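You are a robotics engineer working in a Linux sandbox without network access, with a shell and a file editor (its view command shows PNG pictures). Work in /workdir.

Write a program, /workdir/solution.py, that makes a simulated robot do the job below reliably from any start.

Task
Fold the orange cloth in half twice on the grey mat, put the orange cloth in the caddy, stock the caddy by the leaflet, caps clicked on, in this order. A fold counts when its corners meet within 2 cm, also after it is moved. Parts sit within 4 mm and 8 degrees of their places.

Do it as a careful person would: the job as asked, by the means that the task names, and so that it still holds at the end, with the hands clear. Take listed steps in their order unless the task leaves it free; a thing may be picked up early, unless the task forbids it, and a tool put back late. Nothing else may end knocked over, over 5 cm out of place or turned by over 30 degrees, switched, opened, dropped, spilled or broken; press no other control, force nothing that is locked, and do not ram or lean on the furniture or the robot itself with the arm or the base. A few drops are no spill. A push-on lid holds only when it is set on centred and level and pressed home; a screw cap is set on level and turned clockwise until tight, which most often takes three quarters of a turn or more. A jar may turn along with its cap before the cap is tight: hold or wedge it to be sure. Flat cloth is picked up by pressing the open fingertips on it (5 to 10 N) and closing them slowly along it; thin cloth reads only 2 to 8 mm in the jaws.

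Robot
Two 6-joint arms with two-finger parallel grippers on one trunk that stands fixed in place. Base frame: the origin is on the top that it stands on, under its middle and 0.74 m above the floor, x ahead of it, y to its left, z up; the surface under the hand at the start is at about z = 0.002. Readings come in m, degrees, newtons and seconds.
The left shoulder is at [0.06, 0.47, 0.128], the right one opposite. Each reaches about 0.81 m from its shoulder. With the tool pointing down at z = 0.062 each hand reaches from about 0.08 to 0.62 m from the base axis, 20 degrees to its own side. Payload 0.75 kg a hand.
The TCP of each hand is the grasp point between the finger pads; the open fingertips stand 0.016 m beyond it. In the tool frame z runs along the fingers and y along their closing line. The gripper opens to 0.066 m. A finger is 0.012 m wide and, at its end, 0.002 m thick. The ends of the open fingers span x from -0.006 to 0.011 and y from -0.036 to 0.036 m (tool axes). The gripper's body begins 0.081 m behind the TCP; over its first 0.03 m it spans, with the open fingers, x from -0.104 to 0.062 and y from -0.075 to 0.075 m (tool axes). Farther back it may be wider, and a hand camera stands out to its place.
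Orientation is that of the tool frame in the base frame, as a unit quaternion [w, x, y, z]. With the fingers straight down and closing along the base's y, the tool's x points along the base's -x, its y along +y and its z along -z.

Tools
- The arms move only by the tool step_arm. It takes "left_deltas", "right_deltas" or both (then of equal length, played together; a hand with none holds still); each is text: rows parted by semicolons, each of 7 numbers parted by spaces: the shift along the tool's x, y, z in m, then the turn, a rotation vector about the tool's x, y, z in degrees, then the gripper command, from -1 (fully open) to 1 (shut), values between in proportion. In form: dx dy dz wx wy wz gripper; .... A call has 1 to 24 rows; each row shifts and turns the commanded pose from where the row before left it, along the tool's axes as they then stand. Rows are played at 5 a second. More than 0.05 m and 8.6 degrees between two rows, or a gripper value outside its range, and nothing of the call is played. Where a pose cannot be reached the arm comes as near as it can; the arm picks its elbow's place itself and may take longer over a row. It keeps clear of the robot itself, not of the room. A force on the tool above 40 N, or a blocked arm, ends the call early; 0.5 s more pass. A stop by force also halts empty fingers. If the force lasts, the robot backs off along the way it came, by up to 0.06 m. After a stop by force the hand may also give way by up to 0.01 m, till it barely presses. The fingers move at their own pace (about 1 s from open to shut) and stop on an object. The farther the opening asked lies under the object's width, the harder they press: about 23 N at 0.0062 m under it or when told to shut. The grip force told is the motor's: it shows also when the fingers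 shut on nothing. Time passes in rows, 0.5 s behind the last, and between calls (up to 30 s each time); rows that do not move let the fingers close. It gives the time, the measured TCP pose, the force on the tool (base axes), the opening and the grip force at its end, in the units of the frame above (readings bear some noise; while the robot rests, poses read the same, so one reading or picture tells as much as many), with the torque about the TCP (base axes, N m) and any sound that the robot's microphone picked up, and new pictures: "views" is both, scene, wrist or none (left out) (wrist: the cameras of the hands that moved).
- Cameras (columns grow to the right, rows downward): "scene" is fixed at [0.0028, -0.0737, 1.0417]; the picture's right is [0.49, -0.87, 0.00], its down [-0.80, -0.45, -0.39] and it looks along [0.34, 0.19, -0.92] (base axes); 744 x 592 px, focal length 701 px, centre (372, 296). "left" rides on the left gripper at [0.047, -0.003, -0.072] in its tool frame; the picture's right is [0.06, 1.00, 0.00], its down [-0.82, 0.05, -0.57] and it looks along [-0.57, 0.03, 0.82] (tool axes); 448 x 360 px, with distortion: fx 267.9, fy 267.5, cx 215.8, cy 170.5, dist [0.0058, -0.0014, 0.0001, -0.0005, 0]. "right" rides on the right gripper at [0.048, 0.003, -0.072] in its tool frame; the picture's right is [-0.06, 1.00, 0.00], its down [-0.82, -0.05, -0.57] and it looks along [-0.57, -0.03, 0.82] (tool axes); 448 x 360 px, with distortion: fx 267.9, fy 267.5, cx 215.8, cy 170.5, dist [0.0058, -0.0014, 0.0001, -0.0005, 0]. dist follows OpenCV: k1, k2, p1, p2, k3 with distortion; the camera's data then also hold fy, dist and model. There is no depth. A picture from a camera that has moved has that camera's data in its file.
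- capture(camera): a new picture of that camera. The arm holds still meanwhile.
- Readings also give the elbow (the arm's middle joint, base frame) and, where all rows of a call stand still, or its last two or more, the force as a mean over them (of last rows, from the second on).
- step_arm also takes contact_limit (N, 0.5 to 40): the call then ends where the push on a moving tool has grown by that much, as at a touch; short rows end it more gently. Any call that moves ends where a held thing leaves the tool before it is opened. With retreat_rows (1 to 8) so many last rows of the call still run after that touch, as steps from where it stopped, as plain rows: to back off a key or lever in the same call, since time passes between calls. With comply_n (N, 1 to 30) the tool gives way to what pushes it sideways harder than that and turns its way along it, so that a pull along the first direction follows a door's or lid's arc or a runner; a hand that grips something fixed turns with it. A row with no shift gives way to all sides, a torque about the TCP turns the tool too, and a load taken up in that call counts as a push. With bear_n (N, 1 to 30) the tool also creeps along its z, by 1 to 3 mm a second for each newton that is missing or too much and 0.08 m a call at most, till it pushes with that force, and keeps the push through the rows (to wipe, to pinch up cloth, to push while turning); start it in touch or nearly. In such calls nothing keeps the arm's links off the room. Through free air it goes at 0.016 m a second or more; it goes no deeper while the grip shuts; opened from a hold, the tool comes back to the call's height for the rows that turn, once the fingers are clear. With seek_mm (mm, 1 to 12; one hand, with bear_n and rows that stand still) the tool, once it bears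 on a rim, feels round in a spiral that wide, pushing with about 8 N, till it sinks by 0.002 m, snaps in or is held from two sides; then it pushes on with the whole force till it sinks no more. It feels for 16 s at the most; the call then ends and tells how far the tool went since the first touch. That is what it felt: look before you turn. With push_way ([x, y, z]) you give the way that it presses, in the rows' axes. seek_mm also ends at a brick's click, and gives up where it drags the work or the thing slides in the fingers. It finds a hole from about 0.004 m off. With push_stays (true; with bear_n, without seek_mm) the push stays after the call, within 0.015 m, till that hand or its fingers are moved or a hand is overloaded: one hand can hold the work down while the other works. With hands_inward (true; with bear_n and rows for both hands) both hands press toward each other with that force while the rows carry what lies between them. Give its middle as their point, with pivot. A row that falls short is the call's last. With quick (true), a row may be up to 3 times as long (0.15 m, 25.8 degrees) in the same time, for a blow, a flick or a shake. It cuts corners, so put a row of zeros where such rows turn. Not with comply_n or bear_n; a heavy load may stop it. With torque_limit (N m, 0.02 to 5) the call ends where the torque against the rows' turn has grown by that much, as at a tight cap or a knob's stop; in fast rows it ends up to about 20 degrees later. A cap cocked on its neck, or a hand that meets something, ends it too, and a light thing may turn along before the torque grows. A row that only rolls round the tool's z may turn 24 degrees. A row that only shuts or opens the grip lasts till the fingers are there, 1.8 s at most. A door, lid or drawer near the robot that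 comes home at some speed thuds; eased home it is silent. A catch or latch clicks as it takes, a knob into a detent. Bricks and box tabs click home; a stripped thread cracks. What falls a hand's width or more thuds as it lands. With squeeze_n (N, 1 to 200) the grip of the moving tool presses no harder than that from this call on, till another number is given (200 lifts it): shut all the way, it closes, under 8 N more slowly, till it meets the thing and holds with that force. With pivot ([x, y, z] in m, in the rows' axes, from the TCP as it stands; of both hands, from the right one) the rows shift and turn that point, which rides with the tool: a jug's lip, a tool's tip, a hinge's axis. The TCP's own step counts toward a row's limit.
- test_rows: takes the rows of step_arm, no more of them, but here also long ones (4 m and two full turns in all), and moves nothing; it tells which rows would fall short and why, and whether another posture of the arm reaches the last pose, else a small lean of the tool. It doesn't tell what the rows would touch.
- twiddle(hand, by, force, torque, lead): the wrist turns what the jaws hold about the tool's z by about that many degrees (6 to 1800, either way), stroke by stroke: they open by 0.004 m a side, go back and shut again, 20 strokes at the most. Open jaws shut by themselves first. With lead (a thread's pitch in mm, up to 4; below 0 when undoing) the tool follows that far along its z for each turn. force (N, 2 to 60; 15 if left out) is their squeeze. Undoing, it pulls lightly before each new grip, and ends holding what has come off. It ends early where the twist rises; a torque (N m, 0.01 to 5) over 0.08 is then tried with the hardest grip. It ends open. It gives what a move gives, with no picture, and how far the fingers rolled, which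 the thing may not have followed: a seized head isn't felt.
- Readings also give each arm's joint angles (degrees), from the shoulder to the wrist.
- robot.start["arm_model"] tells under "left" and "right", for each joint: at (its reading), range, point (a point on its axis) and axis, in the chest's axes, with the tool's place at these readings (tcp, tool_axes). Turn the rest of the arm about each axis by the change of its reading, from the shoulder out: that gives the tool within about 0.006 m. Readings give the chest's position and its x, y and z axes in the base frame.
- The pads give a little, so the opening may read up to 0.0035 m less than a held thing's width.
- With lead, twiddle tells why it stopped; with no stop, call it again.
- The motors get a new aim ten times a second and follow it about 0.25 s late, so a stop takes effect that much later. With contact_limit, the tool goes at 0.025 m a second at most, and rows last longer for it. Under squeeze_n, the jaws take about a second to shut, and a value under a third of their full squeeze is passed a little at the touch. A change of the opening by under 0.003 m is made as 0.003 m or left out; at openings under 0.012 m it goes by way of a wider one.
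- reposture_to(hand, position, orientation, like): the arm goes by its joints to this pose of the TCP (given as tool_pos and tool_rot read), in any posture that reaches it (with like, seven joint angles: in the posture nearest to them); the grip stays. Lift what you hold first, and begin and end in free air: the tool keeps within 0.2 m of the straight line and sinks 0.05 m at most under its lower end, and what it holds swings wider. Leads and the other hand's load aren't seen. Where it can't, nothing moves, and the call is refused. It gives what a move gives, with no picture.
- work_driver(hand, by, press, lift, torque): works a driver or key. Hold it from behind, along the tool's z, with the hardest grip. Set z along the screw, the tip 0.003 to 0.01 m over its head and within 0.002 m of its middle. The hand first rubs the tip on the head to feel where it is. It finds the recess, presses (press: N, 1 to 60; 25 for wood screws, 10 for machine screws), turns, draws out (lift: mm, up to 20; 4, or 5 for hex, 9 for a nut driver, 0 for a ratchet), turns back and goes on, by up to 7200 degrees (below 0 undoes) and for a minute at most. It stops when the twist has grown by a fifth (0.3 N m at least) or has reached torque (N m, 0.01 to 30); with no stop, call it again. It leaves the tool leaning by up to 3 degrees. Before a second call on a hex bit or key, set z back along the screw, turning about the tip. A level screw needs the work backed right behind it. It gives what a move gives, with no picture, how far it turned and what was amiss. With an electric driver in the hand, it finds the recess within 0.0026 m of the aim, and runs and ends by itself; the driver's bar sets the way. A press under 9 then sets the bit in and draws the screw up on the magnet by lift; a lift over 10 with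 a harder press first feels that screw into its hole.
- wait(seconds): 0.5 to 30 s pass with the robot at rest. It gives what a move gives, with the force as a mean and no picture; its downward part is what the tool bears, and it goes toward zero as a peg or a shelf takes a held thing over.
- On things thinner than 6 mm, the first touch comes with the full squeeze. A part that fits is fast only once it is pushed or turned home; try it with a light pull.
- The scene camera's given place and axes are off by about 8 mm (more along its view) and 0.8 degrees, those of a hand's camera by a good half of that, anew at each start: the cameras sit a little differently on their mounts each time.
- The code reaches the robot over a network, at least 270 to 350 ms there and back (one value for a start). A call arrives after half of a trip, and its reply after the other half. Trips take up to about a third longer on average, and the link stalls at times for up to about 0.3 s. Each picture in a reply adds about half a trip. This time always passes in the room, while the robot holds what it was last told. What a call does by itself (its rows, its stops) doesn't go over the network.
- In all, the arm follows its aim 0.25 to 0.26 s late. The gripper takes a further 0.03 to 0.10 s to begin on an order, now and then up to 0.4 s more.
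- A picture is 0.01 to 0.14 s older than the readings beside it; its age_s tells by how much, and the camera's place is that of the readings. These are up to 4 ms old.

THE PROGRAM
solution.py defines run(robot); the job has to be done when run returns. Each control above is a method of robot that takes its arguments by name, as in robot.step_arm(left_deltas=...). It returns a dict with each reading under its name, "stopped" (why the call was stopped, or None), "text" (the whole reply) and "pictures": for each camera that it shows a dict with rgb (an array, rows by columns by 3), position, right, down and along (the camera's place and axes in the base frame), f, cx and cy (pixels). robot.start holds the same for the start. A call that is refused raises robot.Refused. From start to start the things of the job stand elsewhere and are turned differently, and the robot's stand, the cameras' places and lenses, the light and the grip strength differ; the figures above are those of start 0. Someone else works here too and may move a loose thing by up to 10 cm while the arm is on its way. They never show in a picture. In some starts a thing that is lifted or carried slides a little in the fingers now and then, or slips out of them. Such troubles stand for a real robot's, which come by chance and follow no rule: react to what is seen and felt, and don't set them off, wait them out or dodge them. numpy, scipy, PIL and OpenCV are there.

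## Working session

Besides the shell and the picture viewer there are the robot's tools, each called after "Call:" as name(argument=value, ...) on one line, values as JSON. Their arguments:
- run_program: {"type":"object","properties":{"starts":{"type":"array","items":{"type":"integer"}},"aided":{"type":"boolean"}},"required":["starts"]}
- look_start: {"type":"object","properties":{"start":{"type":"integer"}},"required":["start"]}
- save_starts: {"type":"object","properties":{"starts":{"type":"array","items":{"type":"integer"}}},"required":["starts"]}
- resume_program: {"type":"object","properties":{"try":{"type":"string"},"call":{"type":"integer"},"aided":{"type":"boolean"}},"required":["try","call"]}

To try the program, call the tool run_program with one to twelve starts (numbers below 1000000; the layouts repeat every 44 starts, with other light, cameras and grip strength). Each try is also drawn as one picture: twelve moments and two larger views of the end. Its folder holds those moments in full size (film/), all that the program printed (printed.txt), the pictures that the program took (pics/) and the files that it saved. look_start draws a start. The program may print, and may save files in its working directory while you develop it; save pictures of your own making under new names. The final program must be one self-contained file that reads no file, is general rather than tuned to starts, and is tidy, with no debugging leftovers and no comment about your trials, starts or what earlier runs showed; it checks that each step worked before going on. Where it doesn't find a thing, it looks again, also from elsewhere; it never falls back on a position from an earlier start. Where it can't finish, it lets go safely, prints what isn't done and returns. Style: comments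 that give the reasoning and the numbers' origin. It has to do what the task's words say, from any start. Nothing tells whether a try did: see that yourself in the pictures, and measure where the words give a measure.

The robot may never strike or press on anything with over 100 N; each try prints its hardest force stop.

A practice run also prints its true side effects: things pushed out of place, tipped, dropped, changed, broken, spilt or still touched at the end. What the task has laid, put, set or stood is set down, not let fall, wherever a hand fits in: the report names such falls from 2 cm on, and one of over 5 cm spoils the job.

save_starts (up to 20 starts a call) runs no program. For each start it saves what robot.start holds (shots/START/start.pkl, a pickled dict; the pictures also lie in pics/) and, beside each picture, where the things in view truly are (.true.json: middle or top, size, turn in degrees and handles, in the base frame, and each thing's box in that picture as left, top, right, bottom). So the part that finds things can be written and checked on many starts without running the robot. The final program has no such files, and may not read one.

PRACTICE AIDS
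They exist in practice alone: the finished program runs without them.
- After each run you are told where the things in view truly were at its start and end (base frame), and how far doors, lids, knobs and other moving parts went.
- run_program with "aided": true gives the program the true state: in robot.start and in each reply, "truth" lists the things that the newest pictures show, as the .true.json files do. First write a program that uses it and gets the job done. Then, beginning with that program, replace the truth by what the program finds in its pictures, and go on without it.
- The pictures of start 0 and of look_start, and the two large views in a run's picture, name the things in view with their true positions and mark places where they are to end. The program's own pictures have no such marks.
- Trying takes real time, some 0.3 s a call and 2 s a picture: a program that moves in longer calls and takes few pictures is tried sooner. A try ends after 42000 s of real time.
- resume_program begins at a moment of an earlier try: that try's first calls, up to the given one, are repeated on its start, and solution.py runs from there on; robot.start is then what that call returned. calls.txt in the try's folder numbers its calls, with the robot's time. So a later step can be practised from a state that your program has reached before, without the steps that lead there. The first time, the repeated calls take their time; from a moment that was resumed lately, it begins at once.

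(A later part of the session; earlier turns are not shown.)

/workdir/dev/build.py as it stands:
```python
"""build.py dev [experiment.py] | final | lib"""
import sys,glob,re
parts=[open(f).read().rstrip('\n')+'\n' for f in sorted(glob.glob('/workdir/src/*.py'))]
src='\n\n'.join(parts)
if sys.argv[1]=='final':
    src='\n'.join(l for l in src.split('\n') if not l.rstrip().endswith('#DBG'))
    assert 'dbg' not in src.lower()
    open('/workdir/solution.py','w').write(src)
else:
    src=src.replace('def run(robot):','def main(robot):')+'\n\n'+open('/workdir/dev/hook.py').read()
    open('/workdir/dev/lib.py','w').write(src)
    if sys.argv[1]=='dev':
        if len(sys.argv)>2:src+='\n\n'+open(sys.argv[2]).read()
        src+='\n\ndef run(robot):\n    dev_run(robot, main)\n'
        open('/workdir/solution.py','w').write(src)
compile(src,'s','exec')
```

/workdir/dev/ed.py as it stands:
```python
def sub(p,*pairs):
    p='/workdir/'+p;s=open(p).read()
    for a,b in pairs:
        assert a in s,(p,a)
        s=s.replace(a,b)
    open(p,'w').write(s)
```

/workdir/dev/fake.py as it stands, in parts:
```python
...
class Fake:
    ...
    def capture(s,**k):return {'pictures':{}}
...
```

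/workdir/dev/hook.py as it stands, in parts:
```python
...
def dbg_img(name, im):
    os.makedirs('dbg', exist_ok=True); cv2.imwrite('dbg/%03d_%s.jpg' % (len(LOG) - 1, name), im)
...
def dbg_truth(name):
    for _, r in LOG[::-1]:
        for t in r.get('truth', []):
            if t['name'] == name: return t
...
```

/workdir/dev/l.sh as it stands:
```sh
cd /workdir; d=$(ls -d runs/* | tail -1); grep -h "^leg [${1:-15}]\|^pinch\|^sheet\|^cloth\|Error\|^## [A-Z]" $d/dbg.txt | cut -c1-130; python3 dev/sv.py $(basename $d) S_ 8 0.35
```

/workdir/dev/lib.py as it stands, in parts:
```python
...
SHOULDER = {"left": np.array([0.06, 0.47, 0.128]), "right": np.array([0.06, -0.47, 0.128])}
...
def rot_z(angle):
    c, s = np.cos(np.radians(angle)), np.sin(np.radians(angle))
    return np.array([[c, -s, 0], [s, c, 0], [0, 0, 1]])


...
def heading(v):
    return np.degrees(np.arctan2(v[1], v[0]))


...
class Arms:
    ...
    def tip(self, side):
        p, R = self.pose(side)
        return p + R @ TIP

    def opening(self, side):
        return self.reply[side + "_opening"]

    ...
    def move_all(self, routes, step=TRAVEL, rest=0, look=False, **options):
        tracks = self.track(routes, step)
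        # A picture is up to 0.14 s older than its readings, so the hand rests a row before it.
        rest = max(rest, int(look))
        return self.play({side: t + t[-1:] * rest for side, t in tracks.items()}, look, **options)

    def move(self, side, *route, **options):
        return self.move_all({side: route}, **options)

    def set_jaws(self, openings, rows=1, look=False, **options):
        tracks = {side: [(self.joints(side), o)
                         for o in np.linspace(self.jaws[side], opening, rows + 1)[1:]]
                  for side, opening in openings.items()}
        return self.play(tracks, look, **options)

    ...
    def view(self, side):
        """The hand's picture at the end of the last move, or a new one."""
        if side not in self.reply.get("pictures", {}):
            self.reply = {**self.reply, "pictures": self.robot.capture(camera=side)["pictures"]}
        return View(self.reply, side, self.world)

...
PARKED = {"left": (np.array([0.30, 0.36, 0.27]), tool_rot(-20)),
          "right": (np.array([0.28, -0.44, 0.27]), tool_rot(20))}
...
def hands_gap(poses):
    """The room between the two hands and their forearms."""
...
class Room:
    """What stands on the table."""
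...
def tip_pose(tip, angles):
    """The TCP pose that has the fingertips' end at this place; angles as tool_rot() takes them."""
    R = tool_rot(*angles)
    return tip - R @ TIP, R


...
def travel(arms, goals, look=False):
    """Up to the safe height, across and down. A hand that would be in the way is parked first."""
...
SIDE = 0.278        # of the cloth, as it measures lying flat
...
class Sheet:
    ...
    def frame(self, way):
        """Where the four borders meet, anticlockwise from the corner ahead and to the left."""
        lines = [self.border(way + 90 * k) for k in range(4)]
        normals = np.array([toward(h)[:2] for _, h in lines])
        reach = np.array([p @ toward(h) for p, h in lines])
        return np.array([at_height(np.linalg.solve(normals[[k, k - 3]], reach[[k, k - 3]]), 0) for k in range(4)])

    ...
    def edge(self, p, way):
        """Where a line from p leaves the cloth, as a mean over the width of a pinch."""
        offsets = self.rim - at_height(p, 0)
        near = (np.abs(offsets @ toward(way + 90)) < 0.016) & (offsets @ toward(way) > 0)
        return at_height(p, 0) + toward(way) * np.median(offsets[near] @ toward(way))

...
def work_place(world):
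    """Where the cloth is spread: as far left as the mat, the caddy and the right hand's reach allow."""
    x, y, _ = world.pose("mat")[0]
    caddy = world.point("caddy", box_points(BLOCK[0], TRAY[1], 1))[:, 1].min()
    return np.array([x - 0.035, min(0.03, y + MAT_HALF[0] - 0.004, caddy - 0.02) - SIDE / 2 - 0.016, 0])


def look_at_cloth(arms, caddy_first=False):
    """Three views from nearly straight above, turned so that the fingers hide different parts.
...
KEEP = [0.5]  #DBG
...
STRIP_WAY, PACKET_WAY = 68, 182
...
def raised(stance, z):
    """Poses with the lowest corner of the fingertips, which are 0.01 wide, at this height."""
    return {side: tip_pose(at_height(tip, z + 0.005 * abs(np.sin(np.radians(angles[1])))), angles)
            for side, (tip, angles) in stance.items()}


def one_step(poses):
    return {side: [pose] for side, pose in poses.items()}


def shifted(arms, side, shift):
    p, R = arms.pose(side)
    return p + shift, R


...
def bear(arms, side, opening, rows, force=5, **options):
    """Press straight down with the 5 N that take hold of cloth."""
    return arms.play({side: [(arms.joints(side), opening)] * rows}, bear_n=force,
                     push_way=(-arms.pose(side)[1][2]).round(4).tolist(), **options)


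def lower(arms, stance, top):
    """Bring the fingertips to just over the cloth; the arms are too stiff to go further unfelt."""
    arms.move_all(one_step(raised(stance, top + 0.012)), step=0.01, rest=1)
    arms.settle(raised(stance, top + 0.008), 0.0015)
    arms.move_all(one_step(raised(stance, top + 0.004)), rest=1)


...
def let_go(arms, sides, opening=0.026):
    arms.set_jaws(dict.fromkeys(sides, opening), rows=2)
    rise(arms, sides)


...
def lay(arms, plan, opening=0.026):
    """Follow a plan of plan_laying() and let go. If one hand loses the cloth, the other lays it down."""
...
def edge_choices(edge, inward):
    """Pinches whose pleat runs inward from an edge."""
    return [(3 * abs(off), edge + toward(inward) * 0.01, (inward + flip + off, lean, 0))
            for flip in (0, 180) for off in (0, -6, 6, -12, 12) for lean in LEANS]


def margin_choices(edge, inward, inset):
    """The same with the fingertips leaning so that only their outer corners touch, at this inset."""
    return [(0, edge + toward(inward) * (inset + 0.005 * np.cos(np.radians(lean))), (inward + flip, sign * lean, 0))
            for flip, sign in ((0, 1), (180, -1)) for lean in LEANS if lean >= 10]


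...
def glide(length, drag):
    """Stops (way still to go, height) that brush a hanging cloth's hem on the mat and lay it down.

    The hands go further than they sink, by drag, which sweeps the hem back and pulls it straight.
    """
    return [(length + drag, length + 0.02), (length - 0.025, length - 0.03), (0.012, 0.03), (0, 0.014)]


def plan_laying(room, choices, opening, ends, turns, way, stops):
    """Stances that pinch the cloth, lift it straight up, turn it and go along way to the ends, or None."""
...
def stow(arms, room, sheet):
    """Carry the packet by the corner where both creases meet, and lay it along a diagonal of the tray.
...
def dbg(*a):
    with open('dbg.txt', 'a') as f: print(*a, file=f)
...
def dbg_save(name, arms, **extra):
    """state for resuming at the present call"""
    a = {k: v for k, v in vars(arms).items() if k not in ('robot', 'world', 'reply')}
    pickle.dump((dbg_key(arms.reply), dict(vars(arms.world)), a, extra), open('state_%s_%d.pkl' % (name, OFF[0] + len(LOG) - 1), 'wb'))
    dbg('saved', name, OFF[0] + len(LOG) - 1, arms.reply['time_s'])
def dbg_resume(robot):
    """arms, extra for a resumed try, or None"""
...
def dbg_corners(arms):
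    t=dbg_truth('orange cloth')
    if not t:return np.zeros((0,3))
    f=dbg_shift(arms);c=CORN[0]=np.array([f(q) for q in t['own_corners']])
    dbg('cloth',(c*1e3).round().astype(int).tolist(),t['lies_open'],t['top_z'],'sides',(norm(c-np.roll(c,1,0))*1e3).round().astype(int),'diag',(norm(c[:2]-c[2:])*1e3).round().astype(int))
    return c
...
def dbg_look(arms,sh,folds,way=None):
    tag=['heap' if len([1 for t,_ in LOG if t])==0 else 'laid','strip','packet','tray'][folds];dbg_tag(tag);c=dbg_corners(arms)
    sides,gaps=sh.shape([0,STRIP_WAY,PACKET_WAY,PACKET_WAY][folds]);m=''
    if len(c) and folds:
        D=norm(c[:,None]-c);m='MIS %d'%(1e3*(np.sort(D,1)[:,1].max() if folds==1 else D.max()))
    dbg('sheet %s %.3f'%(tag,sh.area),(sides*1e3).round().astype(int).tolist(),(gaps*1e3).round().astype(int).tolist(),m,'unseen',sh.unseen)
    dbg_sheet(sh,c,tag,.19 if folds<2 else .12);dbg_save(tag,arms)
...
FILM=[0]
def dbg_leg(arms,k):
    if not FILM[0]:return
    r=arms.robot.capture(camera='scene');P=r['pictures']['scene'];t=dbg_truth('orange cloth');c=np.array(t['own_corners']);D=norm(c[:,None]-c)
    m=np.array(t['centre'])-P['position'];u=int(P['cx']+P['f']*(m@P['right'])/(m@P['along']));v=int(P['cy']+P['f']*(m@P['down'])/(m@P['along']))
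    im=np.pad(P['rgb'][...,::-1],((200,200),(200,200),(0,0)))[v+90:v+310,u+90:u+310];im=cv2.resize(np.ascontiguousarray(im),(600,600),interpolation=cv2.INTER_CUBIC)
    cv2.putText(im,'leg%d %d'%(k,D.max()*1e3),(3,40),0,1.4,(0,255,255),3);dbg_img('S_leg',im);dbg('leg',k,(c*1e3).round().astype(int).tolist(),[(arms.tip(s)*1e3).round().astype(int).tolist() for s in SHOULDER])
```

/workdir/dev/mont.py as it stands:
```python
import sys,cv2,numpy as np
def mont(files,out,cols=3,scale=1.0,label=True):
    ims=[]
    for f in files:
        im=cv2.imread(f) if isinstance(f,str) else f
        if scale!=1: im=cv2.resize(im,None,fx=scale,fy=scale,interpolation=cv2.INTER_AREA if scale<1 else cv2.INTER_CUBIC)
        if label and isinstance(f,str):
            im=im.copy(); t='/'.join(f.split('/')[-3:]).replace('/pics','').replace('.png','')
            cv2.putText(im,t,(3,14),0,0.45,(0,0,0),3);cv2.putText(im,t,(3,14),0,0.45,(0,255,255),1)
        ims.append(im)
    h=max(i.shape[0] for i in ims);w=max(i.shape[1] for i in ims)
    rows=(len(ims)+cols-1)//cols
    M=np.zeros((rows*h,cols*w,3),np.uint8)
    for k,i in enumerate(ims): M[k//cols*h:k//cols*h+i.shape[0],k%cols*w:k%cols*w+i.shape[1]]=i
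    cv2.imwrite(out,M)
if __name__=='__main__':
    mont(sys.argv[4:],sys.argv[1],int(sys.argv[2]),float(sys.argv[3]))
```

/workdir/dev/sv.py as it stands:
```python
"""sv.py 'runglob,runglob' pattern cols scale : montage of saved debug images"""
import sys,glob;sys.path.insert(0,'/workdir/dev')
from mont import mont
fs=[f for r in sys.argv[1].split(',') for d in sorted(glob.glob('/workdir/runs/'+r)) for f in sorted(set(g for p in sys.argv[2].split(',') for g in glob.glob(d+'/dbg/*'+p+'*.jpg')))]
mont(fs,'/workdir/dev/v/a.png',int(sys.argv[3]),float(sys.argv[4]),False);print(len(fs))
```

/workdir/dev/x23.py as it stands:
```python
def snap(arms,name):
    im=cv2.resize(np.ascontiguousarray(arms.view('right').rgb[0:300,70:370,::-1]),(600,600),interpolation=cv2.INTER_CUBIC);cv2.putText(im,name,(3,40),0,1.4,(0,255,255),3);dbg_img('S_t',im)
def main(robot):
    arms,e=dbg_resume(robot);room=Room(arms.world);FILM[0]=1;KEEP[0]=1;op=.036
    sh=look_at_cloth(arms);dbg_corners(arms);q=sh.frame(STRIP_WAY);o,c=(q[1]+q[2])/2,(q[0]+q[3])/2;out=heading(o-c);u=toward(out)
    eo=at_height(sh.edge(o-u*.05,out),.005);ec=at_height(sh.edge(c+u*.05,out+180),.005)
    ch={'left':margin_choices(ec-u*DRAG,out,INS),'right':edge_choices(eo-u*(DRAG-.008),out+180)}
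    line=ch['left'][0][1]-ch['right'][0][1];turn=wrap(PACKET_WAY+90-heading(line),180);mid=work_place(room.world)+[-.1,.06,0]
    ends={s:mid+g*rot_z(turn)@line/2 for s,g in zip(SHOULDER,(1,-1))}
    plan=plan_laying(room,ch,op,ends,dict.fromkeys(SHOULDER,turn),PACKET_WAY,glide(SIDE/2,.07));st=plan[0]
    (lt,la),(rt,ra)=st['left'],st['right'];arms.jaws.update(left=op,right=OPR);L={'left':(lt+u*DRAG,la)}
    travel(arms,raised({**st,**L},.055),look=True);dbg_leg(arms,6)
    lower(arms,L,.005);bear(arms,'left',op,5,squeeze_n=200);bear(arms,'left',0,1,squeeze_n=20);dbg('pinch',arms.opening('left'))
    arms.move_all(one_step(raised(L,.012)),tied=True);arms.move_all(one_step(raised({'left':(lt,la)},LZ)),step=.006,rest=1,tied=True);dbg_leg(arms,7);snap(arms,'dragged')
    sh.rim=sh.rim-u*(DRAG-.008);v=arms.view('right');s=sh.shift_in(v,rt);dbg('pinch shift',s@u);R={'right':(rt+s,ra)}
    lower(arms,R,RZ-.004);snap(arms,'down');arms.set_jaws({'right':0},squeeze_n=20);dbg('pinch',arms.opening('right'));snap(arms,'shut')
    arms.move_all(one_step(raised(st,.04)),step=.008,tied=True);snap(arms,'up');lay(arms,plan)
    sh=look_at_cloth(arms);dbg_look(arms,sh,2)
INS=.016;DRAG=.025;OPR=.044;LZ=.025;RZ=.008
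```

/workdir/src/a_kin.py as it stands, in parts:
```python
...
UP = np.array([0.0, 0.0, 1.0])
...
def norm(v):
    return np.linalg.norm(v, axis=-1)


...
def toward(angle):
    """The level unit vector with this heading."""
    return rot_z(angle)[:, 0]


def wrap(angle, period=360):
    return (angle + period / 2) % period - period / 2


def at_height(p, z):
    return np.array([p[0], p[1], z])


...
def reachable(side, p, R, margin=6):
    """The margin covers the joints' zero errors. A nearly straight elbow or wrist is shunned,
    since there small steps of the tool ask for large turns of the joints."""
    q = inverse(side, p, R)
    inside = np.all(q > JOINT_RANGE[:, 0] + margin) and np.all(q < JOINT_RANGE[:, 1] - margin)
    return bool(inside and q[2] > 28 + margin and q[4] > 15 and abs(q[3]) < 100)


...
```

View /workdir/dev/v/a.png

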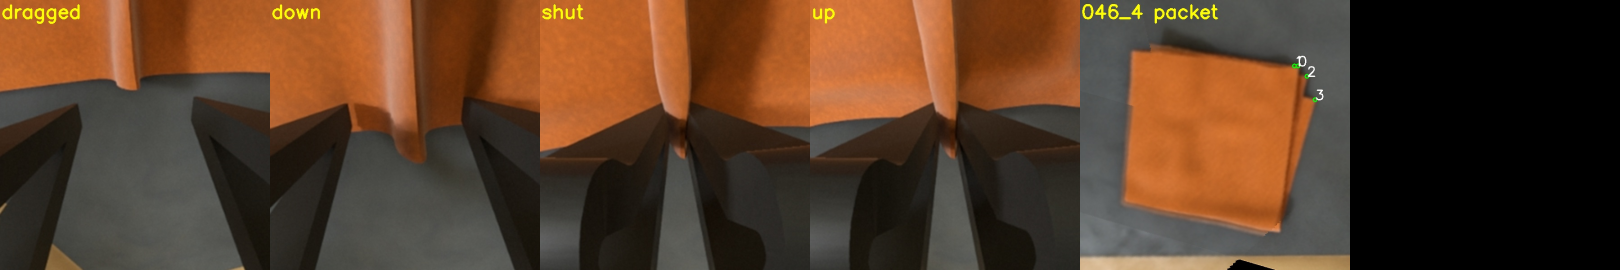

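```bash
cd /workdir; python3 - <<'E'
import sys;sys.path.insert(0,'dev')
from ed import sub
sub('dev/x23.py',
("snap(arms,'up');lay(arms,plan)\n","""snap(arms,'up')
    up={s:(at_height(p,.16),a) for s,(p,a) in st.items()};arms.move_all({s:[tip_pose(*p)] for s,p in up.items()},step=.015,rest=2,tied=True);dbg_leg(arms,1)
    d=norm(lt-rt);C=at_height(lt,.215);la2=(la[0],0,0);up={'left':(C,la2),'right':(C+(u-UP)*d*.707,(ra[0],ra[1]+(45 if abs(wrap(ra[0]-out))>90 else -45),0))}
    dbg('pinch gap',hands_gap({s:tip_pose(*p) for s,p in up.items()}),la,ra,[reachable(s,*tip_pose(*p)) for s,p in up.items()])
    arms.move_all({s:[tip_pose(*p)] for s,p in up.items()},step=.012,rest=2,tied=True);dbg_leg(arms,2)
    arms.set_jaws({'right':.03},rows=2);arms.move('right',shifted(arms,'right',u*.06),rest=3);dbg_leg(arms,3);travel(arms,{'right':PARKED['right']})
    dbg_save('hung',arms,C=C,la=la2,out=out)
    way=out-90;end=at_height(C,0)+toward(way)*.13
    for k,(back,z) in enumerate(glide(.18,.04)):arms.move('left',tip_pose(at_height(end-toward(way)*back,z),la2),step=.012,tied=True,rest=3*(k==0));dbg_leg(arms,4+k)
    let_go(arms,['left'])
"""))
E
python3 dev/build.py dev dev/x23.py; sed -n '/^def tool_rot/,/^$/p' src/a_kin.py
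```

```text
def tool_rot(yaw, lean=0.0, bank=0.0):
    """Fingers down with the camera looking along yaw; lean swings the tips forward along yaw.
```

Call:
resume_program(try="031_start4", call=95, aided=true)

```text
start 4: the program ran to its end; ended at 400 s after 45 calls; force stops 0; side effects: none; picture: runs/047_start4/film.png
truly, at the start (base frame, m): orange cloth middle [0.421, -0.167, 0.018], its own corners [[0.313, -0.2, 0.003], [0.39, -0.211, 0.003], [0.505, -0.234, 0.003], [0.436, -0.023, 0.004]], 40% lying open; grey mat top [0.375, -0.145, 0.002], turned -90.0 degrees; caddy top [0.446, 0.2, 0.004], turned -90.0 degrees; white spray bottle middle [0.431, 0.341, 0.048], turned -5.0 degrees; red air blower middle [0.281, 0.462, 0.059], turned -89.0 degrees; yellow swab tube middle [0.182, 0.332, 0.039], turned 141.0 degrees; green putty pot middle [0.23, 0.213, 0.022], turned 122.0 degrees; blue bottle cap middle [0.486, 0.443, 0.015], turned 138.0 degrees; black tube cap middle [0.367, 0.422, 0.009], turned -102.0 degrees; green pot lid middle [0.192, 0.132, 0.008], turned 8.0 degrees; teal cleaning caddy middle [0.415, 0.2, 0.017], turned -90.0 degrees; leaflet middle [0.644, 0.285, 0.133], turned -90.0 degrees
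truly, at the end (base frame, m): orange cloth middle [0.315, 0.026, 0.023], its own corners [[0.35, -0.022, 0.003], [0.392, 0.037, 0.007], [0.372, 0.067, 0.003], [0.327, -0.023, 0.005]], 21% lying open; grey mat top [0.375, -0.145, 0.002], turned -90.0 degrees; caddy top [0.446, 0.2, 0.004], turned -90.0 degrees; white spray bottle middle [0.431, 0.341, 0.048], turned -5.0 degrees; red air blower middle [0.281, 0.462, 0.059], turned -89.0 degrees; yellow swab tube middle [0.182, 0.332, 0.039], turned 141.0 degrees; green putty pot middle [0.23, 0.213, 0.022], turned 122.0 degrees; blue bottle cap middle [0.486, 0.443, 0.015], turned 138.0 degrees; black tube cap middle [0.367, 0.422, 0.009], turned -102.0 degrees; green pot lid middle [0.192, 0.132, 0.008], turned 8.0 degrees; teal cleaning caddy middle [0.415, 0.2, 0.017], turned -90.0 degrees; leaflet middle [0.644, 0.285, 0.133], turned -90.0 degrees; yellow data lead middle [0.33, -0.453, 0.002]; red data lead middle [0.233, -0.453, 0.002]; blue data lead middle [0.427, -0.453, 0.002]
```

```bash
cd /workdir; bash dev/l.sh 1234567; python3 dev/sv.py 047_start4 S_leg,S_packet 5 0.5
```

```text
cloth [[458, -193, 5], [456, -185, 4], [198, -81, 3], [199, -90, 4]] 0.51 0.018 sides [279   8 278   9] diag [283 274]
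leg 6 [[444, -195, 5], [442, -187, 4], [185, -81, 3], [186, -90, 4]] [[372, -30, 57], [336, -120, 58]]
pinch 0.002
leg 7 [[430, -173, 6], [428, -172, 5], [206, -75, 3], [212, -79, 5]] [[382, -5, 23], [335, -121, 56]]
pinch shift -0.006737068675787183
pinch 0.0041
leg 1 [[332, -153, 60], [330, -139, 45], [313, -134, 42], [305, -136, 58]] [[378, -10, 155], [335, -120, 159]]
pinch gap 0.07445949885098335 (np.float64(66.78520786236311), -20, 0) (np.float64(246.7852078623631), 0, 0) [False, True]
leg 2 [[357, -62, 37], [355, -43, 29], [337, -45, 24], [331, -58, 37]] [[351, 19, 195], [345, -83, 131]]
leg 3 [[327, -16, 20], [378, 46, 7], [357, 62, 3], [315, -15, 24]] [[357, 25, 191], [323, -139, 128]]
leg 4 [[328, -18, 25], [381, 41, 11], [364, 59, 6], [317, -17, 28]] [[359, 25, 195], [275, -441, 253]]
leg 5 [[345, -21, 3], [388, 44, 3], [365, 59, 5], [330, -20, 5]] [[386, 15, 134], [275, -441, 253]]
leg 6 [[350, -22, 3], [399, 43, 5], [366, 58, 3], [327, -23, 4]] [[276, 43, 28], [275, -441, 253]]
leg 7 [[350, -22, 3], [400, 42, 17], [370, 65, 3], [327, -23, 6]] [[265, 49, 14], [275, -441, 253]]
cloth [[362, -20, 3], [404, 39, 7], [384, 69, 3], [339, -21, 5]] 0.21 0.061 sides [ 23  73  36 101] diag [92 88]
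sheet packet 0.223 [152, 104, 180, 124] [18, 0, 28, 9] MIS 100 unseen 0
14
10
```

View /workdir/dev/v/a.png

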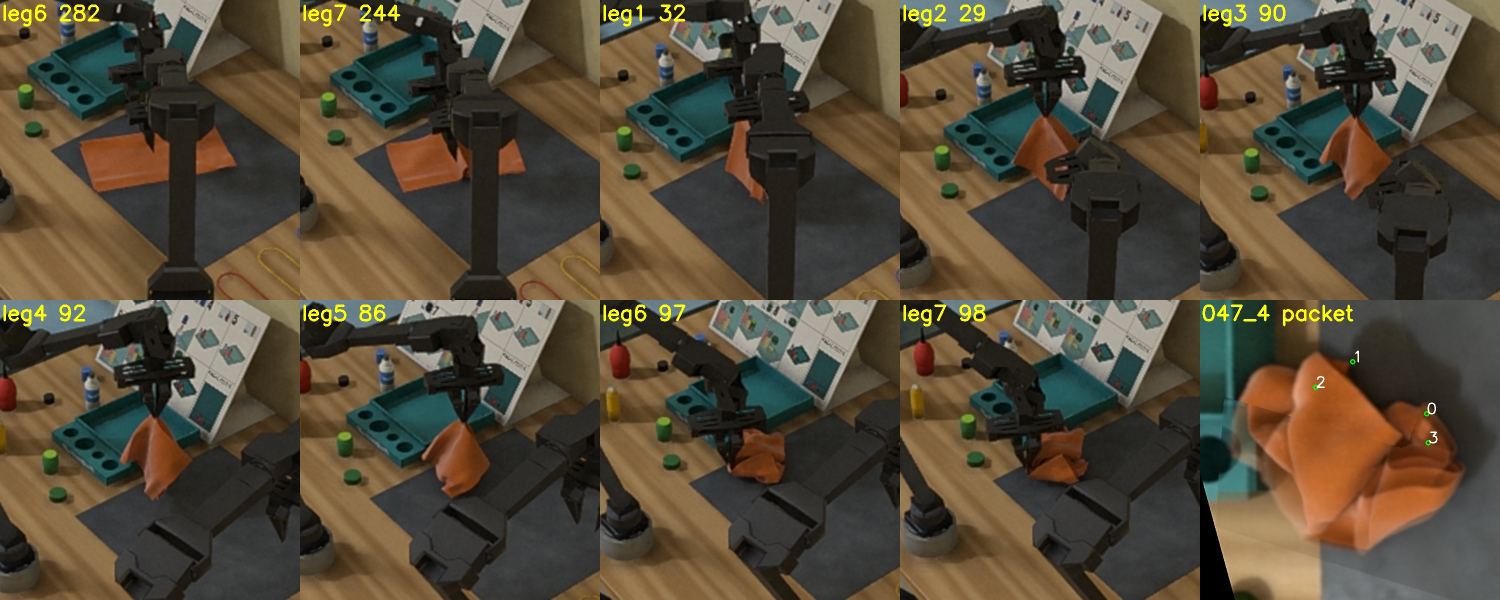

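```bash
cd /workdir; grep "^saved" runs/046*/dbg.txt; cat > dev/x24.py <<'E'
def main(robot):
    arms,e=dbg_resume(robot);room=Room(arms.world);FILM[0]=1
    sh=look_at_cloth(arms);dbg_corners(arms)
    stow(arms,room,sh);sh=look_at_cloth(arms,True);dbg_look(arms,sh,3)
E
python3 dev/build.py dev dev/x24.py
```

```text
saved packet 134 392.5
```

Call:
resume_program(try="046_start4", call=134, aided=true)

```text
start 4: the program ran to its end; ended at 476 s after 30 calls; force stops 0; side effects: none; picture: runs/048_start4/film.png
truly, at the start (base frame, m): orange cloth middle [0.421, -0.167, 0.018], its own corners [[0.313, -0.2, 0.003], [0.39, -0.211, 0.003], [0.505, -0.234, 0.003], [0.436, -0.023, 0.004]], 40% lying open; grey mat top [0.375, -0.145, 0.002], turned -90.0 degrees; caddy top [0.446, 0.2, 0.004], turned -90.0 degrees; white spray bottle middle [0.431, 0.341, 0.048], turned -5.0 degrees; red air blower middle [0.281, 0.462, 0.059], turned -89.0 degrees; yellow swab tube middle [0.182, 0.332, 0.039], turned 141.0 degrees; green putty pot middle [0.23, 0.213, 0.022], turned 122.0 degrees; blue bottle cap middle [0.486, 0.443, 0.015], turned 138.0 degrees; black tube cap middle [0.367, 0.422, 0.009], turned -102.0 degrees; green pot lid middle [0.192, 0.132, 0.008], turned 8.0 degrees; teal cleaning caddy middle [0.415, 0.2, 0.017], turned -90.0 degrees; leaflet middle [0.644, 0.285, 0.133], turned -90.0 degrees
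truly, at the end (base frame, m): orange cloth middle [0.42, 0.212, 0.012], its own corners [[0.497, 0.163, 0.01], [0.497, 0.169, 0.01], [0.499, 0.166, 0.005], [0.477, 0.14, 0.01]], 25% lying open; caddy top [0.44, 0.199, 0.004], turned -89.0 degrees; white spray bottle middle [0.431, 0.341, 0.048], turned -5.0 degrees; red air blower middle [0.281, 0.462, 0.059], turned -89.0 degrees; yellow swab tube middle [0.182, 0.332, 0.039], turned 141.0 degrees; green putty pot middle [0.23, 0.213, 0.022], turned 122.0 degrees; blue bottle cap middle [0.486, 0.443, 0.015], turned 138.0 degrees; black tube cap middle [0.367, 0.422, 0.009], turned -102.0 degrees; green pot lid middle [0.192, 0.132, 0.008], turned 8.0 degrees; leaflet middle [0.644, 0.285, 0.133], turned -90.0 degrees; teal cleaning caddy middle [0.409, 0.198, 0.017], turned -89.0 degrees; red data lead middle [0.233, -0.453, 0.002]; yellow data lead middle [0.33, -0.453, 0.002]; red data plug middle [0.257, -0.545, 0.004], turned 90.0 degrees; yellow data plug middle [0.306, -0.545, 0.004], turned 90.0 degrees; red data plug middle [0.209, -0.545, 0.004], turned 90.0 degrees
```

```bash
cd /workdir; bash dev/l.sh 01234567; python3 dev/sv.py 048_start4 S_leg,S_tray 8 0.35
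```

```text
cloth [[366, -139, 7], [366, -136, 6], [357, -147, 5], [336, -155, 3]] 0.28 0.023 sides [34  3 14 22] diag [12 35]
pinch left 0.0037
leg 0 [[344, -121, 7], [344, -118, 6], [336, -132, 4], [316, -143, 3]] [[247, -9, 39], [277, -440, 252]]
leg 1 [[270, -61, 147], [269, -59, 142], [257, -57, 129], [227, -60, 114]] [[248, -7, 257], [277, -440, 252]]
leg 2 [[560, 81, 147], [556, 78, 143], [547, 66, 132], [514, 53, 123]] [[527, 118, 257], [277, -440, 252]]
leg 3 [[566, 93, 97], [562, 91, 92], [551, 83, 78], [524, 63, 68]] [[526, 116, 208], [277, -440, 252]]
leg 4 [[540, 105, 40], [536, 106, 35], [532, 111, 25], [505, 81, 36]] [[499, 144, 156], [277, -440, 252]]
leg 5 [[501, 148, 10], [500, 155, 9], [503, 156, 5], [478, 131, 8]] [[391, 252, 27], [277, -440, 252]]
leg 6 [[498, 164, 9], [498, 170, 9], [500, 166, 5], [476, 141, 7]] [[383, 261, 15], [277, -440, 252]]
cloth [[508, 166, 10], [508, 172, 10], [510, 169, 5], [488, 143, 10]] 0.25 0.035 sides [30  6  6 34] diag [ 6 35]
sheet tray 0.245 [152, 164, 129, 119] [1, 26, 10, 2] MIS 35 unseen 0
8
8
```

View /workdir/dev/v/a.png

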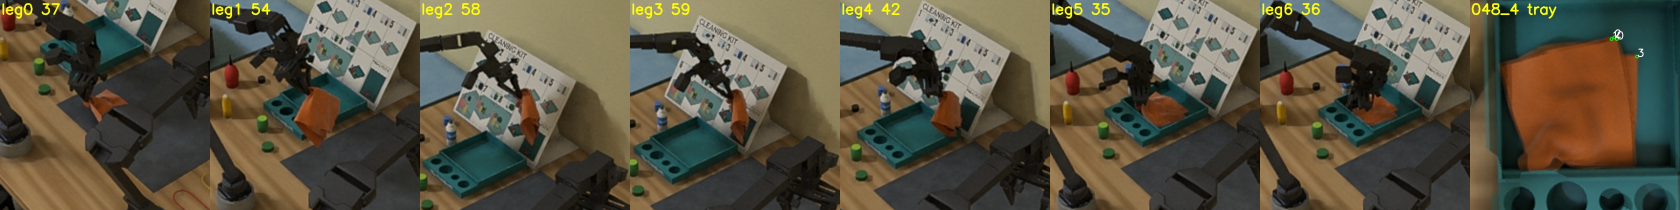

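```bash
cd /workdir; cat > dev/x23.py <<'E'
def snap(arms,name):
    im=cv2.resize(np.ascontiguousarray(arms.view('right').rgb[0:300,70:370,::-1]),(600,600),interpolation=cv2.INTER_CUBIC);cv2.putText(im,name,(3,40),0,1.4,(0,255,255),3);dbg_img('S_t',im)
def rel(arms,tag,u):
    arms.robot.capture(camera='scene');c=np.array(dbg_truth('orange cloth')['own_corners']);v=np.cross(UP,u);o=c.mean(0)
    dbg('pinch',tag,'uvz',(np.c_[(c-o)@u,(c-o)@v,c[:,2]]*1e3).round().astype(int).tolist(),[(arms.tip(s)*1e3).round().astype(int).tolist() for s in SHOULDER],arms.opening('left'),arms.opening('right'))
def main(robot):
    globals().update(variant(VARS))
    arms,e=dbg_resume(robot);room=Room(arms.world);KEEP[0]=1;op=OPL
    sh=look_at_cloth(arms);q=sh.frame(STRIP_WAY);o,c=(q[1]+q[2])/2,(q[0]+q[3])/2;out=heading(o-c);u=toward(out)
    eo=at_height(sh.edge(o-u*.05,out),.005);ec=at_height(sh.edge(c+u*.05,out+180),.005)
    ch={'left':margin_choices(ec-u*DRAG,out,INS),'right':[x for x in edge_choices(eo-u*(DRAG-.004),out+180) if FLIP is None or (abs(wrap(x[2][0]-out))<90)==FLIP]}
    line=ch['left'][0][1]-ch['right'][0][1];turn=wrap(PACKET_WAY+90-heading(line),180);mid=work_place(room.world)+[-.1,.06,0]
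    ends={s:mid+g*rot_z(turn)@line/2 for s,g in zip(SHOULDER,(1,-1))}
    plan=plan_laying(room,ch,op,ends,dict.fromkeys(SHOULDER,turn),PACKET_WAY,glide(SIDE/2,.07));st=plan[0]
    (lt,la),(rt,ra)=st['left'],st['right'];arms.jaws.update(left=op,right=OPR);L={'left':(lt+u*DRAG,la)}
    travel(arms,{**raised(L,.055),**raised({'right':(rt+u*DRAG,ra)},.07)})
    lower(arms,L,.005);bear(arms,'left',op,5,squeeze_n=200);bear(arms,'left',0,1,squeeze_n=20)
    arms.move_all(one_step(raised(L,.012)),tied=True);arms.move_all(one_step(raised({'left':(lt,la)},LZ)),step=.006,rest=1,tied=True)
    arms.move_all(one_step(raised({'right':(rt,ra)},.06)),look=True);snap(arms,'dragged');rel(arms,'dragged',u)
    R={'right':(rt,ra)}
    lower(arms,R,RZ-.004);snap(arms,'down');arms.set_jaws({'right':0},squeeze_n=20);snap(arms,'shut');rel(arms,'shut',u)
    arms.move_all(one_step(raised(st,.05)),step=.008,tied=True);snap(arms,'up');rel(arms,'up',u)
    arms.move_all({s:[tip_pose(*p)] for s,p in plan[1].items()},step=.015,rest=2,tied=True);rel(arms,'hung',u)
    lay(arms,plan)
    sh=look_at_cloth(arms);dbg_look(arms,sh,2)
INS=.016;DRAG=.05;OPR=.044;LZ=.025;RZ=.016;OPL=.044;FLIP=None
VARS=[{},dict(OPL=.06,RZ=.022,DRAG=.04,FLIP=False)]
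E
cat >> dev/hook.py <<'E'
def variant(V):
    """next variant of a batch of resumes"""
    try:k=int(open('/workdir/dev/count').read())
    except Exception:k=0
    open('/workdir/dev/count','w').write(str(k+1));dbg('pinch variant',V[k%len(V)]);return V[k%len(V)]
E
cat > dev/m.sh <<'E'
# m.sh N tags cols scale: last N resumes
cd /workdir; L=$(ls -d runs/* | tail -$1); for d in $L; do echo ${d##*/}; grep -h "^pinch\|^sheet\|^cloth\|Error\|^## [A-Z]" $d/dbg.txt | sed 's/^pinch //; s/, / /g' | cut -c1-150; done; python3 dev/sv.py "$(echo $L | sed 's/runs\///g; s/ /,/g')" ${2:-S_} ${3:-5} ${4:-0.45}
E
cat dev/sv.py; rm -f dev/count; python3 dev/build.py dev dev/x23.py
```

```text
"""sv.py 'runglob,runglob' pattern cols scale : montage of saved debug images"""
import sys,glob;sys.path.insert(0,'/workdir/dev')
from mont import mont
fs=[f for r in sys.argv[1].split(',') for d in sorted(glob.glob('/workdir/runs/'+r)) for f in sorted(set(g for p in sys.argv[2].split(',') for g in glob.glob(d+'/dbg/*'+p+'*.jpg')))]
mont(fs,'/workdir/dev/v/a.png',int(sys.argv[3]),float(sys.argv[4]),False);print(len(fs))
```

Call:
resume_program(try="031_start4", call=95, aided=true)

```text
start 4: the program ran to its end; ended at 390 s after 35 calls; force stops 0; side effects: none; picture: runs/049_start4/film.png
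truly, at the start (base frame, m): orange cloth middle [0.421, -0.167, 0.018], its own corners [[0.313, -0.2, 0.003], [0.39, -0.211, 0.003], [0.505, -0.234, 0.003], [0.436, -0.023, 0.004]], 40% lying open; grey mat top [0.375, -0.145, 0.002], turned -90.0 degrees; caddy top [0.446, 0.2, 0.004], turned -90.0 degrees; white spray bottle middle [0.431, 0.341, 0.048], turned -5.0 degrees; red air blower middle [0.281, 0.462, 0.059], turned -89.0 degrees; yellow swab tube middle [0.182, 0.332, 0.039], turned 141.0 degrees; green putty pot middle [0.23, 0.213, 0.022], turned 122.0 degrees; blue bottle cap middle [0.486, 0.443, 0.015], turned 138.0 degrees; black tube cap middle [0.367, 0.422, 0.009], turned -102.0 degrees; green pot lid middle [0.192, 0.132, 0.008], turned 8.0 degrees; teal cleaning caddy middle [0.415, 0.2, 0.017], turned -90.0 degrees; leaflet middle [0.644, 0.285, 0.133], turned -90.0 degrees
truly, at the end (base frame, m): orange cloth middle [0.288, -0.068, 0.007], its own corners [[0.342, -0.145, 0.01], [0.346, -0.138, 0.009], [0.346, -0.141, 0.004], [0.33, -0.149, 0.003]], 27% lying open; grey mat top [0.375, -0.145, 0.002], turned -90.0 degrees; caddy top [0.446, 0.2, 0.004], turned -90.0 degrees; white spray bottle middle [0.431, 0.341, 0.048], turned -5.0 degrees; red air blower middle [0.281, 0.462, 0.059], turned -89.0 degrees; yellow swab tube middle [0.182, 0.332, 0.039], turned 141.0 degrees; green putty pot middle [0.23, 0.213, 0.022], turned 122.0 degrees; blue bottle cap middle [0.486, 0.443, 0.015], turned 138.0 degrees; black tube cap middle [0.367, 0.422, 0.009], turned -102.0 degrees; green pot lid middle [0.192, 0.132, 0.008], turned 8.0 degrees; teal cleaning caddy middle [0.415, 0.2, 0.017], turned -90.0 degrees; leaflet middle [0.644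, 0.285, 0.133], turned -90.0 degrees; yellow data lead middle [0.33, -0.453, 0.002]; red data lead middle [0.233, -0.453, 0.002]; blue data lead middle [0.427, -0.453, 0.002]
```

Call:
resume_program(try="031_start4", call=95, aided=true)

```text
start 4: the program ran to its end; ended at 386 s after 34 calls; force stops 0; side effects: none; picture: runs/050_start4/film.png
truly, at the start (base frame, m): orange cloth middle [0.421, -0.167, 0.018], its own corners [[0.313, -0.2, 0.003], [0.39, -0.211, 0.003], [0.505, -0.234, 0.003], [0.436, -0.023, 0.004]], 40% lying open; grey mat top [0.375, -0.145, 0.002], turned -90.0 degrees; caddy top [0.446, 0.2, 0.004], turned -90.0 degrees; white spray bottle middle [0.431, 0.341, 0.048], turned -5.0 degrees; red air blower middle [0.281, 0.462, 0.059], turned -89.0 degrees; yellow swab tube middle [0.182, 0.332, 0.039], turned 141.0 degrees; green putty pot middle [0.23, 0.213, 0.022], turned 122.0 degrees; blue bottle cap middle [0.486, 0.443, 0.015], turned 138.0 degrees; black tube cap middle [0.367, 0.422, 0.009], turned -102.0 degrees; green pot lid middle [0.192, 0.132, 0.008], turned 8.0 degrees; teal cleaning caddy middle [0.415, 0.2, 0.017], turned -90.0 degrees; leaflet middle [0.644, 0.285, 0.133], turned -90.0 degrees
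truly, at the end (base frame, m): orange cloth middle [0.299, -0.055, 0.008], its own corners [[0.359, -0.123, 0.009], [0.365, -0.118, 0.01], [0.388, -0.103, 0.004], [0.355, -0.128, 0.004]], 28% lying open; grey mat top [0.375, -0.145, 0.002], turned -90.0 degrees; caddy top [0.446, 0.2, 0.004], turned -90.0 degrees; white spray bottle middle [0.431, 0.341, 0.048], turned -5.0 degrees; red air blower middle [0.281, 0.462, 0.059], turned -89.0 degrees; yellow swab tube middle [0.182, 0.332, 0.039], turned 141.0 degrees; green putty pot middle [0.23, 0.213, 0.022], turned 122.0 degrees; blue bottle cap middle [0.486, 0.443, 0.015], turned 138.0 degrees; black tube cap middle [0.367, 0.422, 0.009], turned -102.0 degrees; green pot lid middle [0.192, 0.132, 0.008], turned 8.0 degrees; teal cleaning caddy middle [0.415, 0.2, 0.017], turned -90.0 degrees; leaflet middle [0.644, 0.285, 0.133], turned -90.0 degrees; yellow data lead middle [0.33, -0.453, 0.002]; red data lead middle [0.233, -0.453, 0.002]; blue data lead middle [0.427, -0.453, 0.002]
```

```bash
cd /workdir; bash dev/m.sh 2
```

```text
049_start4
variant {}
dragged uvz [[-2 106 6] [-2 108 5] [1 -111 3] [2 -103 5]] [[394 19 21] [347 -92 62]] 0.0071 0.0439
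shut uvz [[-3 100 6] [-2 101 5] [2 -103 3] [4 -97 5]] [[394 19 23] [346 -93 13]] 0.0071 0.0034
up uvz [[-1 90 5] [-2 89 4] [0 -93 3] [3 -86 4]] [[394 18 42] [345 -92 50]] 0.0071 0.0034
hung uvz [[2 11 55] [-8 8 48] [2 -10 46] [5 -9 57]] [[394 16 149] [345 -93 159]] 0.0071 0.0034
cloth [[355 -143 10] [359 -136 9] [359 -139 4] [343 -147 3]] 0.27 0.028 sides [14  8  6 18] diag [ 8 20]
sheet packet 0.285 [150 157 146 142] [3 10 11 3] MIS 20 unseen 0
050_start4
variant {'OPL': 0.06 'RZ': 0.022 'DRAG': 0.04 'FLIP': False}
dragged uvz [[4 111 6] [5 117 5] [-5 -120 3] [-3 -108 4]] [[388 8 21] [343 -101 64]] 0.002 0.0439
shut uvz [[4 111 6] [4 116 5] [-5 -120 3] [-3 -108 4]] [[389 8 23] [341 -103 21]] 0.002 0.0024
up uvz [[2 106 6] [3 109 5] [-6 -116 3] [1 -99 4]] [[388 8 42] [344 -101 52]] 0.002 0.0024
hung uvz [[10 6 44] [2 5 35] [-14 -10 12] [2 -2 38]] [[388 7 149] [343 -102 159]] 0.002 0.0024
cloth [[372 -121 9] [378 -116 10] [401 -101 4] [368 -126 4]] 0.28 0.032 sides [ 8  8 28 41] diag [36 15]
sheet packet 0.296 [178 153 144 140] [4 28 8 9] MIS 41 unseen 0
10
```

View /workdir/dev/v/a.png

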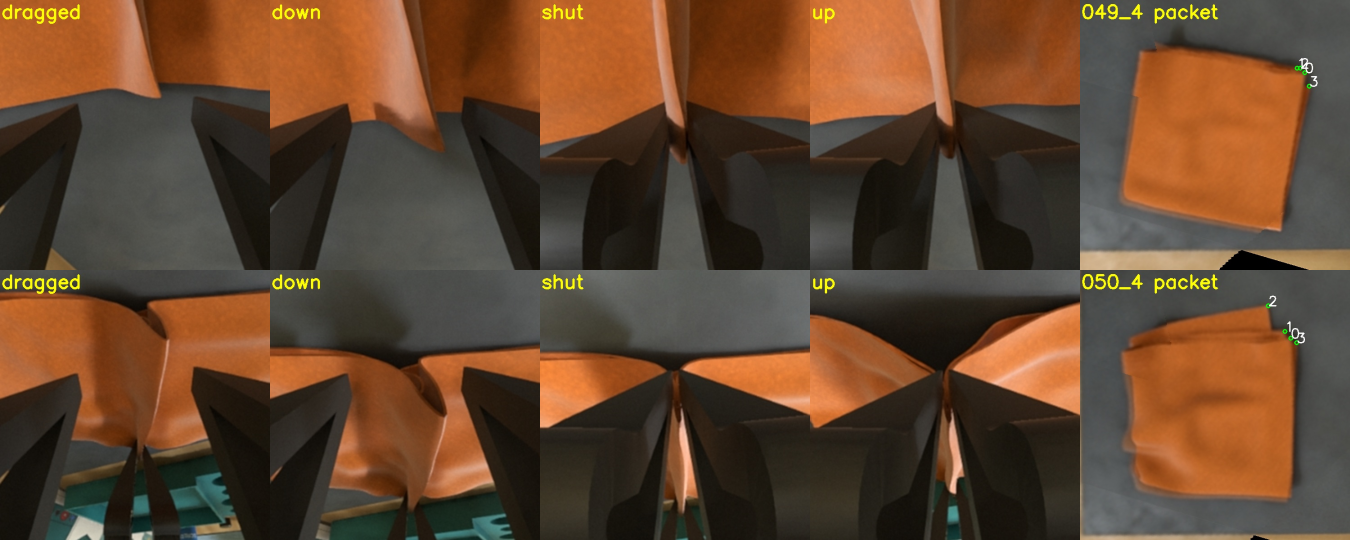

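```bash
cd /workdir; grep -h "^cloth\|^sheet\|^pinch\|laid with" runs/031_start6/dbg.txt | tail -14 | cut -c1-140; echo; for d in runs/01[89]* runs/02[0-4]* runs/02[6-9]* runs/030* runs/035*; do grep -h -B1 "^sheet packet.*MIS [0-9][0-9] " $d/dbg.txt 2>/dev/null| grep ^cloth | sed "s|^|${d##*/} |" | cut -c1-150; done
```

```text
pinch right 0.0
pinch right 0.002
laid with [0.0023, 0.0023] [[3.3, -6.4, 0.5], [-6.2, -5.9, 1.9]]
cloth [[446, -189, 5], [190, -92, 12], [186, -82, 3], [444, -182, 3]] 0.5 0.018 sides [  8 274  14 277] diag [282 270]
sheet strip 0.527 [143, 287, 142, 283] [2, 8, 5, 1] MIS 14 unseen 0
pinch left 0.002
pinch right 0.0023
laid with [0.002, 0.0023] [[0.8, -0.7, 2.3], [1.5, 2.8, 2.8]]
cloth [[348, -135, 4], [350, -121, 3], [358, -128, 4], [361, -126, 9]] 0.26 0.022 sides [17 14 11  6] diag [12 13]
sheet packet 0.276 [151, 154, 142, 136] [6, 13, 12, 3] MIS 16 unseen 0
pinch left 0.0039
laid with [0.0035] [[-3.2, 2.6, 0.2]]
cloth [[484, 132, 10], [481, 140, 5], [491, 139, 6], [496, 140, 8]] 0.23 0.043 sides [15 10 10  5] diag [11 15]
sheet tray 0.219 [149, 132, 124, 121] [7, 9, 4, 1] MIS 15 unseen 0

027_start1 cloth [[387, -98, 16], [373, -98, 20], [330, -173, 3], [318, -97, 3]] 0.22 0.044 sides [70 15 89 77] diag [96 58]
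028_start5 cloth [[291, -79, 3], [313, -68, 18], [304, -89, 4], [311, -66, 3]] 0.27 0.026 sides [24 29 27 24] diag [16 15]
028_start5 cloth [[328, -59, 3], [360, -40, 6], [329, -79, 4], [337, -65, 3]] 0.26 0.034 sides [11 37 50 16] diag [20 34]
029_start5 cloth [[291, -79, 3], [313, -68, 18], [304, -89, 4], [311, -66, 3]] 0.27 0.026 sides [24 29 27 24] diag [16 15]
029_start5 cloth [[315, -77, 3], [336, -66, 11], [333, -78, 4], [337, -70, 4]] 0.21 0.04 sides [23 25 14  9] diag [18  8]
030_start5 cloth [[291, -79, 3], [313, -68, 18], [304, -89, 4], [311, -66, 3]] 0.27 0.026 sides [24 29 27 24] diag [16 15]
030_start5 cloth [[324, -62, 5], [360, -71, 3], [337, -113, 3], [355, -110, 3]] 0.21 0.037 sides [57 37 48 18] diag [53 39]
035_start4 cloth [[377, -100, 9], [369, -139, 7], [392, -139, 3], [390, -107, 3]] 0.28 0.026 sides [16 40 23 32] diag [42 38]
```

```bash
cd /workdir; sed -i 's/^VARS=.*/VARS=[dict(INS=.026,RZ=.012),dict(INS=.008,OPL=.036,RZ=.012),dict(INS=.036,OPL=.036,RZ=.012)]/; s/FLIP=None$/FLIP=False/' dev/x23.py; sed -i "s/;snap(arms,'shut');rel(arms,'shut',u)//; s/;snap(arms,'up');rel(arms,'up',u)//" dev/x23.py; rm -f dev/count; python3 dev/build.py dev dev/x23.py
```

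```text
(no output)
```

Call:
resume_program(try="031_start4", call=95, aided=true)

```text
start 4: the program ran to its end; ended at 389 s after 34 calls; force stops 0; side effects: none; picture: runs/051_start4/film.png
truly, at the start (base frame, m): orange cloth middle [0.421, -0.167, 0.018], its own corners [[0.313, -0.2, 0.003], [0.39, -0.211, 0.003], [0.505, -0.234, 0.003], [0.436, -0.023, 0.004]], 40% lying open; grey mat top [0.375, -0.145, 0.002], turned -90.0 degrees; caddy top [0.446, 0.2, 0.004], turned -90.0 degrees; white spray bottle middle [0.431, 0.341, 0.048], turned -5.0 degrees; red air blower middle [0.281, 0.462, 0.059], turned -89.0 degrees; yellow swab tube middle [0.182, 0.332, 0.039], turned 141.0 degrees; green putty pot middle [0.23, 0.213, 0.022], turned 122.0 degrees; blue bottle cap middle [0.486, 0.443, 0.015], turned 138.0 degrees; black tube cap middle [0.367, 0.422, 0.009], turned -102.0 degrees; green pot lid middle [0.192, 0.132, 0.008], turned 8.0 degrees; teal cleaning caddy middle [0.415, 0.2, 0.017], turned -90.0 degrees; leaflet middle [0.644, 0.285, 0.133], turned -90.0 degrees
truly, at the end (base frame, m): orange cloth middle [0.293, -0.068, 0.008], its own corners [[0.337, -0.137, 0.009], [0.36, -0.134, 0.006], [0.352, -0.154, 0.004], [0.323, -0.152, 0.003]], 28% lying open; grey mat top [0.375, -0.145, 0.002], turned -90.0 degrees; caddy top [0.446, 0.2, 0.004], turned -90.0 degrees; white spray bottle middle [0.431, 0.341, 0.048], turned -5.0 degrees; red air blower middle [0.281, 0.462, 0.059], turned -89.0 degrees; yellow swab tube middle [0.182, 0.332, 0.039], turned 141.0 degrees; green putty pot middle [0.23, 0.213, 0.022], turned 122.0 degrees; blue bottle cap middle [0.486, 0.443, 0.015], turned 138.0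 degrees; black tube cap middle [0.367, 0.422, 0.009], turned -102.0 degrees; green pot lid middle [0.192, 0.132, 0.008], turned 8.0 degrees; teal cleaning caddy middle [0.415, 0.2, 0.017], turned -90.0 degrees; leaflet middle [0.644, 0.285, 0.133], turned -90.0 degrees; yellow data lead middle [0.33, -0.453, 0.002]; red data lead middle [0.233, -0.453, 0.002]; blue data lead middle [0.427, -0.453, 0.002]
```

Call:
resume_program(try="031_start4", call=95, aided=true)

```text
start 4: the program ran to its end; ended at 383 s after 30 calls; force stops 0; side effects: none; picture: runs/052_start4/film.png
truly, at the start (base frame, m): orange cloth middle [0.421, -0.167, 0.018], its own corners [[0.313, -0.2, 0.003], [0.39, -0.211, 0.003], [0.505, -0.234, 0.003], [0.436, -0.023, 0.004]], 40% lying open; grey mat top [0.375, -0.145, 0.002], turned -90.0 degrees; caddy top [0.446, 0.2, 0.004], turned -90.0 degrees; white spray bottle middle [0.431, 0.341, 0.048], turned -5.0 degrees; red air blower middle [0.281, 0.462, 0.059], turned -89.0 degrees; yellow swab tube middle [0.182, 0.332, 0.039], turned 141.0 degrees; green putty pot middle [0.23, 0.213, 0.022], turned 122.0 degrees; blue bottle cap middle [0.486, 0.443, 0.015], turned 138.0 degrees; black tube cap middle [0.367, 0.422, 0.009], turned -102.0 degrees; green pot lid middle [0.192, 0.132, 0.008], turned 8.0 degrees; teal cleaning caddy middle [0.415, 0.2, 0.017], turned -90.0 degrees; leaflet middle [0.644, 0.285, 0.133], turned -90.0 degrees
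truly, at the end (base frame, m): orange cloth middle [0.292, -0.073, 0.007], its own corners [[0.334, -0.144, 0.01], [0.345, -0.141, 0.009], [0.359, -0.155, 0.004], [0.341, -0.155, 0.003]], 28% lying open; grey mat top [0.375, -0.145, 0.002], turned -90.0 degrees; caddy top [0.446, 0.2, 0.004], turned -90.0 degrees; white spray bottle middle [0.431, 0.341, 0.048], turned -5.0 degrees; red air blower middle [0.281, 0.462, 0.059], turned -89.0 degrees; yellow swab tube middle [0.182, 0.332, 0.039], turned 141.0 degrees; green putty pot middle [0.23, 0.213, 0.022], turned 122.0 degrees; blue bottle cap middle [0.486, 0.443, 0.015], turned 138.0 degrees; black tube cap middle [0.367, 0.422, 0.009], turned -102.0 degrees; green pot lid middle [0.192, 0.132, 0.008], turned 8.0 degrees; teal cleaning caddy middle [0.415, 0.2, 0.017], turned -90.0 degrees; leaflet middle [0.644, 0.285, 0.133], turned -90.0 degrees; yellow data lead middle [0.33, -0.453, 0.002]; red data lead middle [0.233, -0.453, 0.002]; blue data lead middle [0.427, -0.453, 0.002]
```

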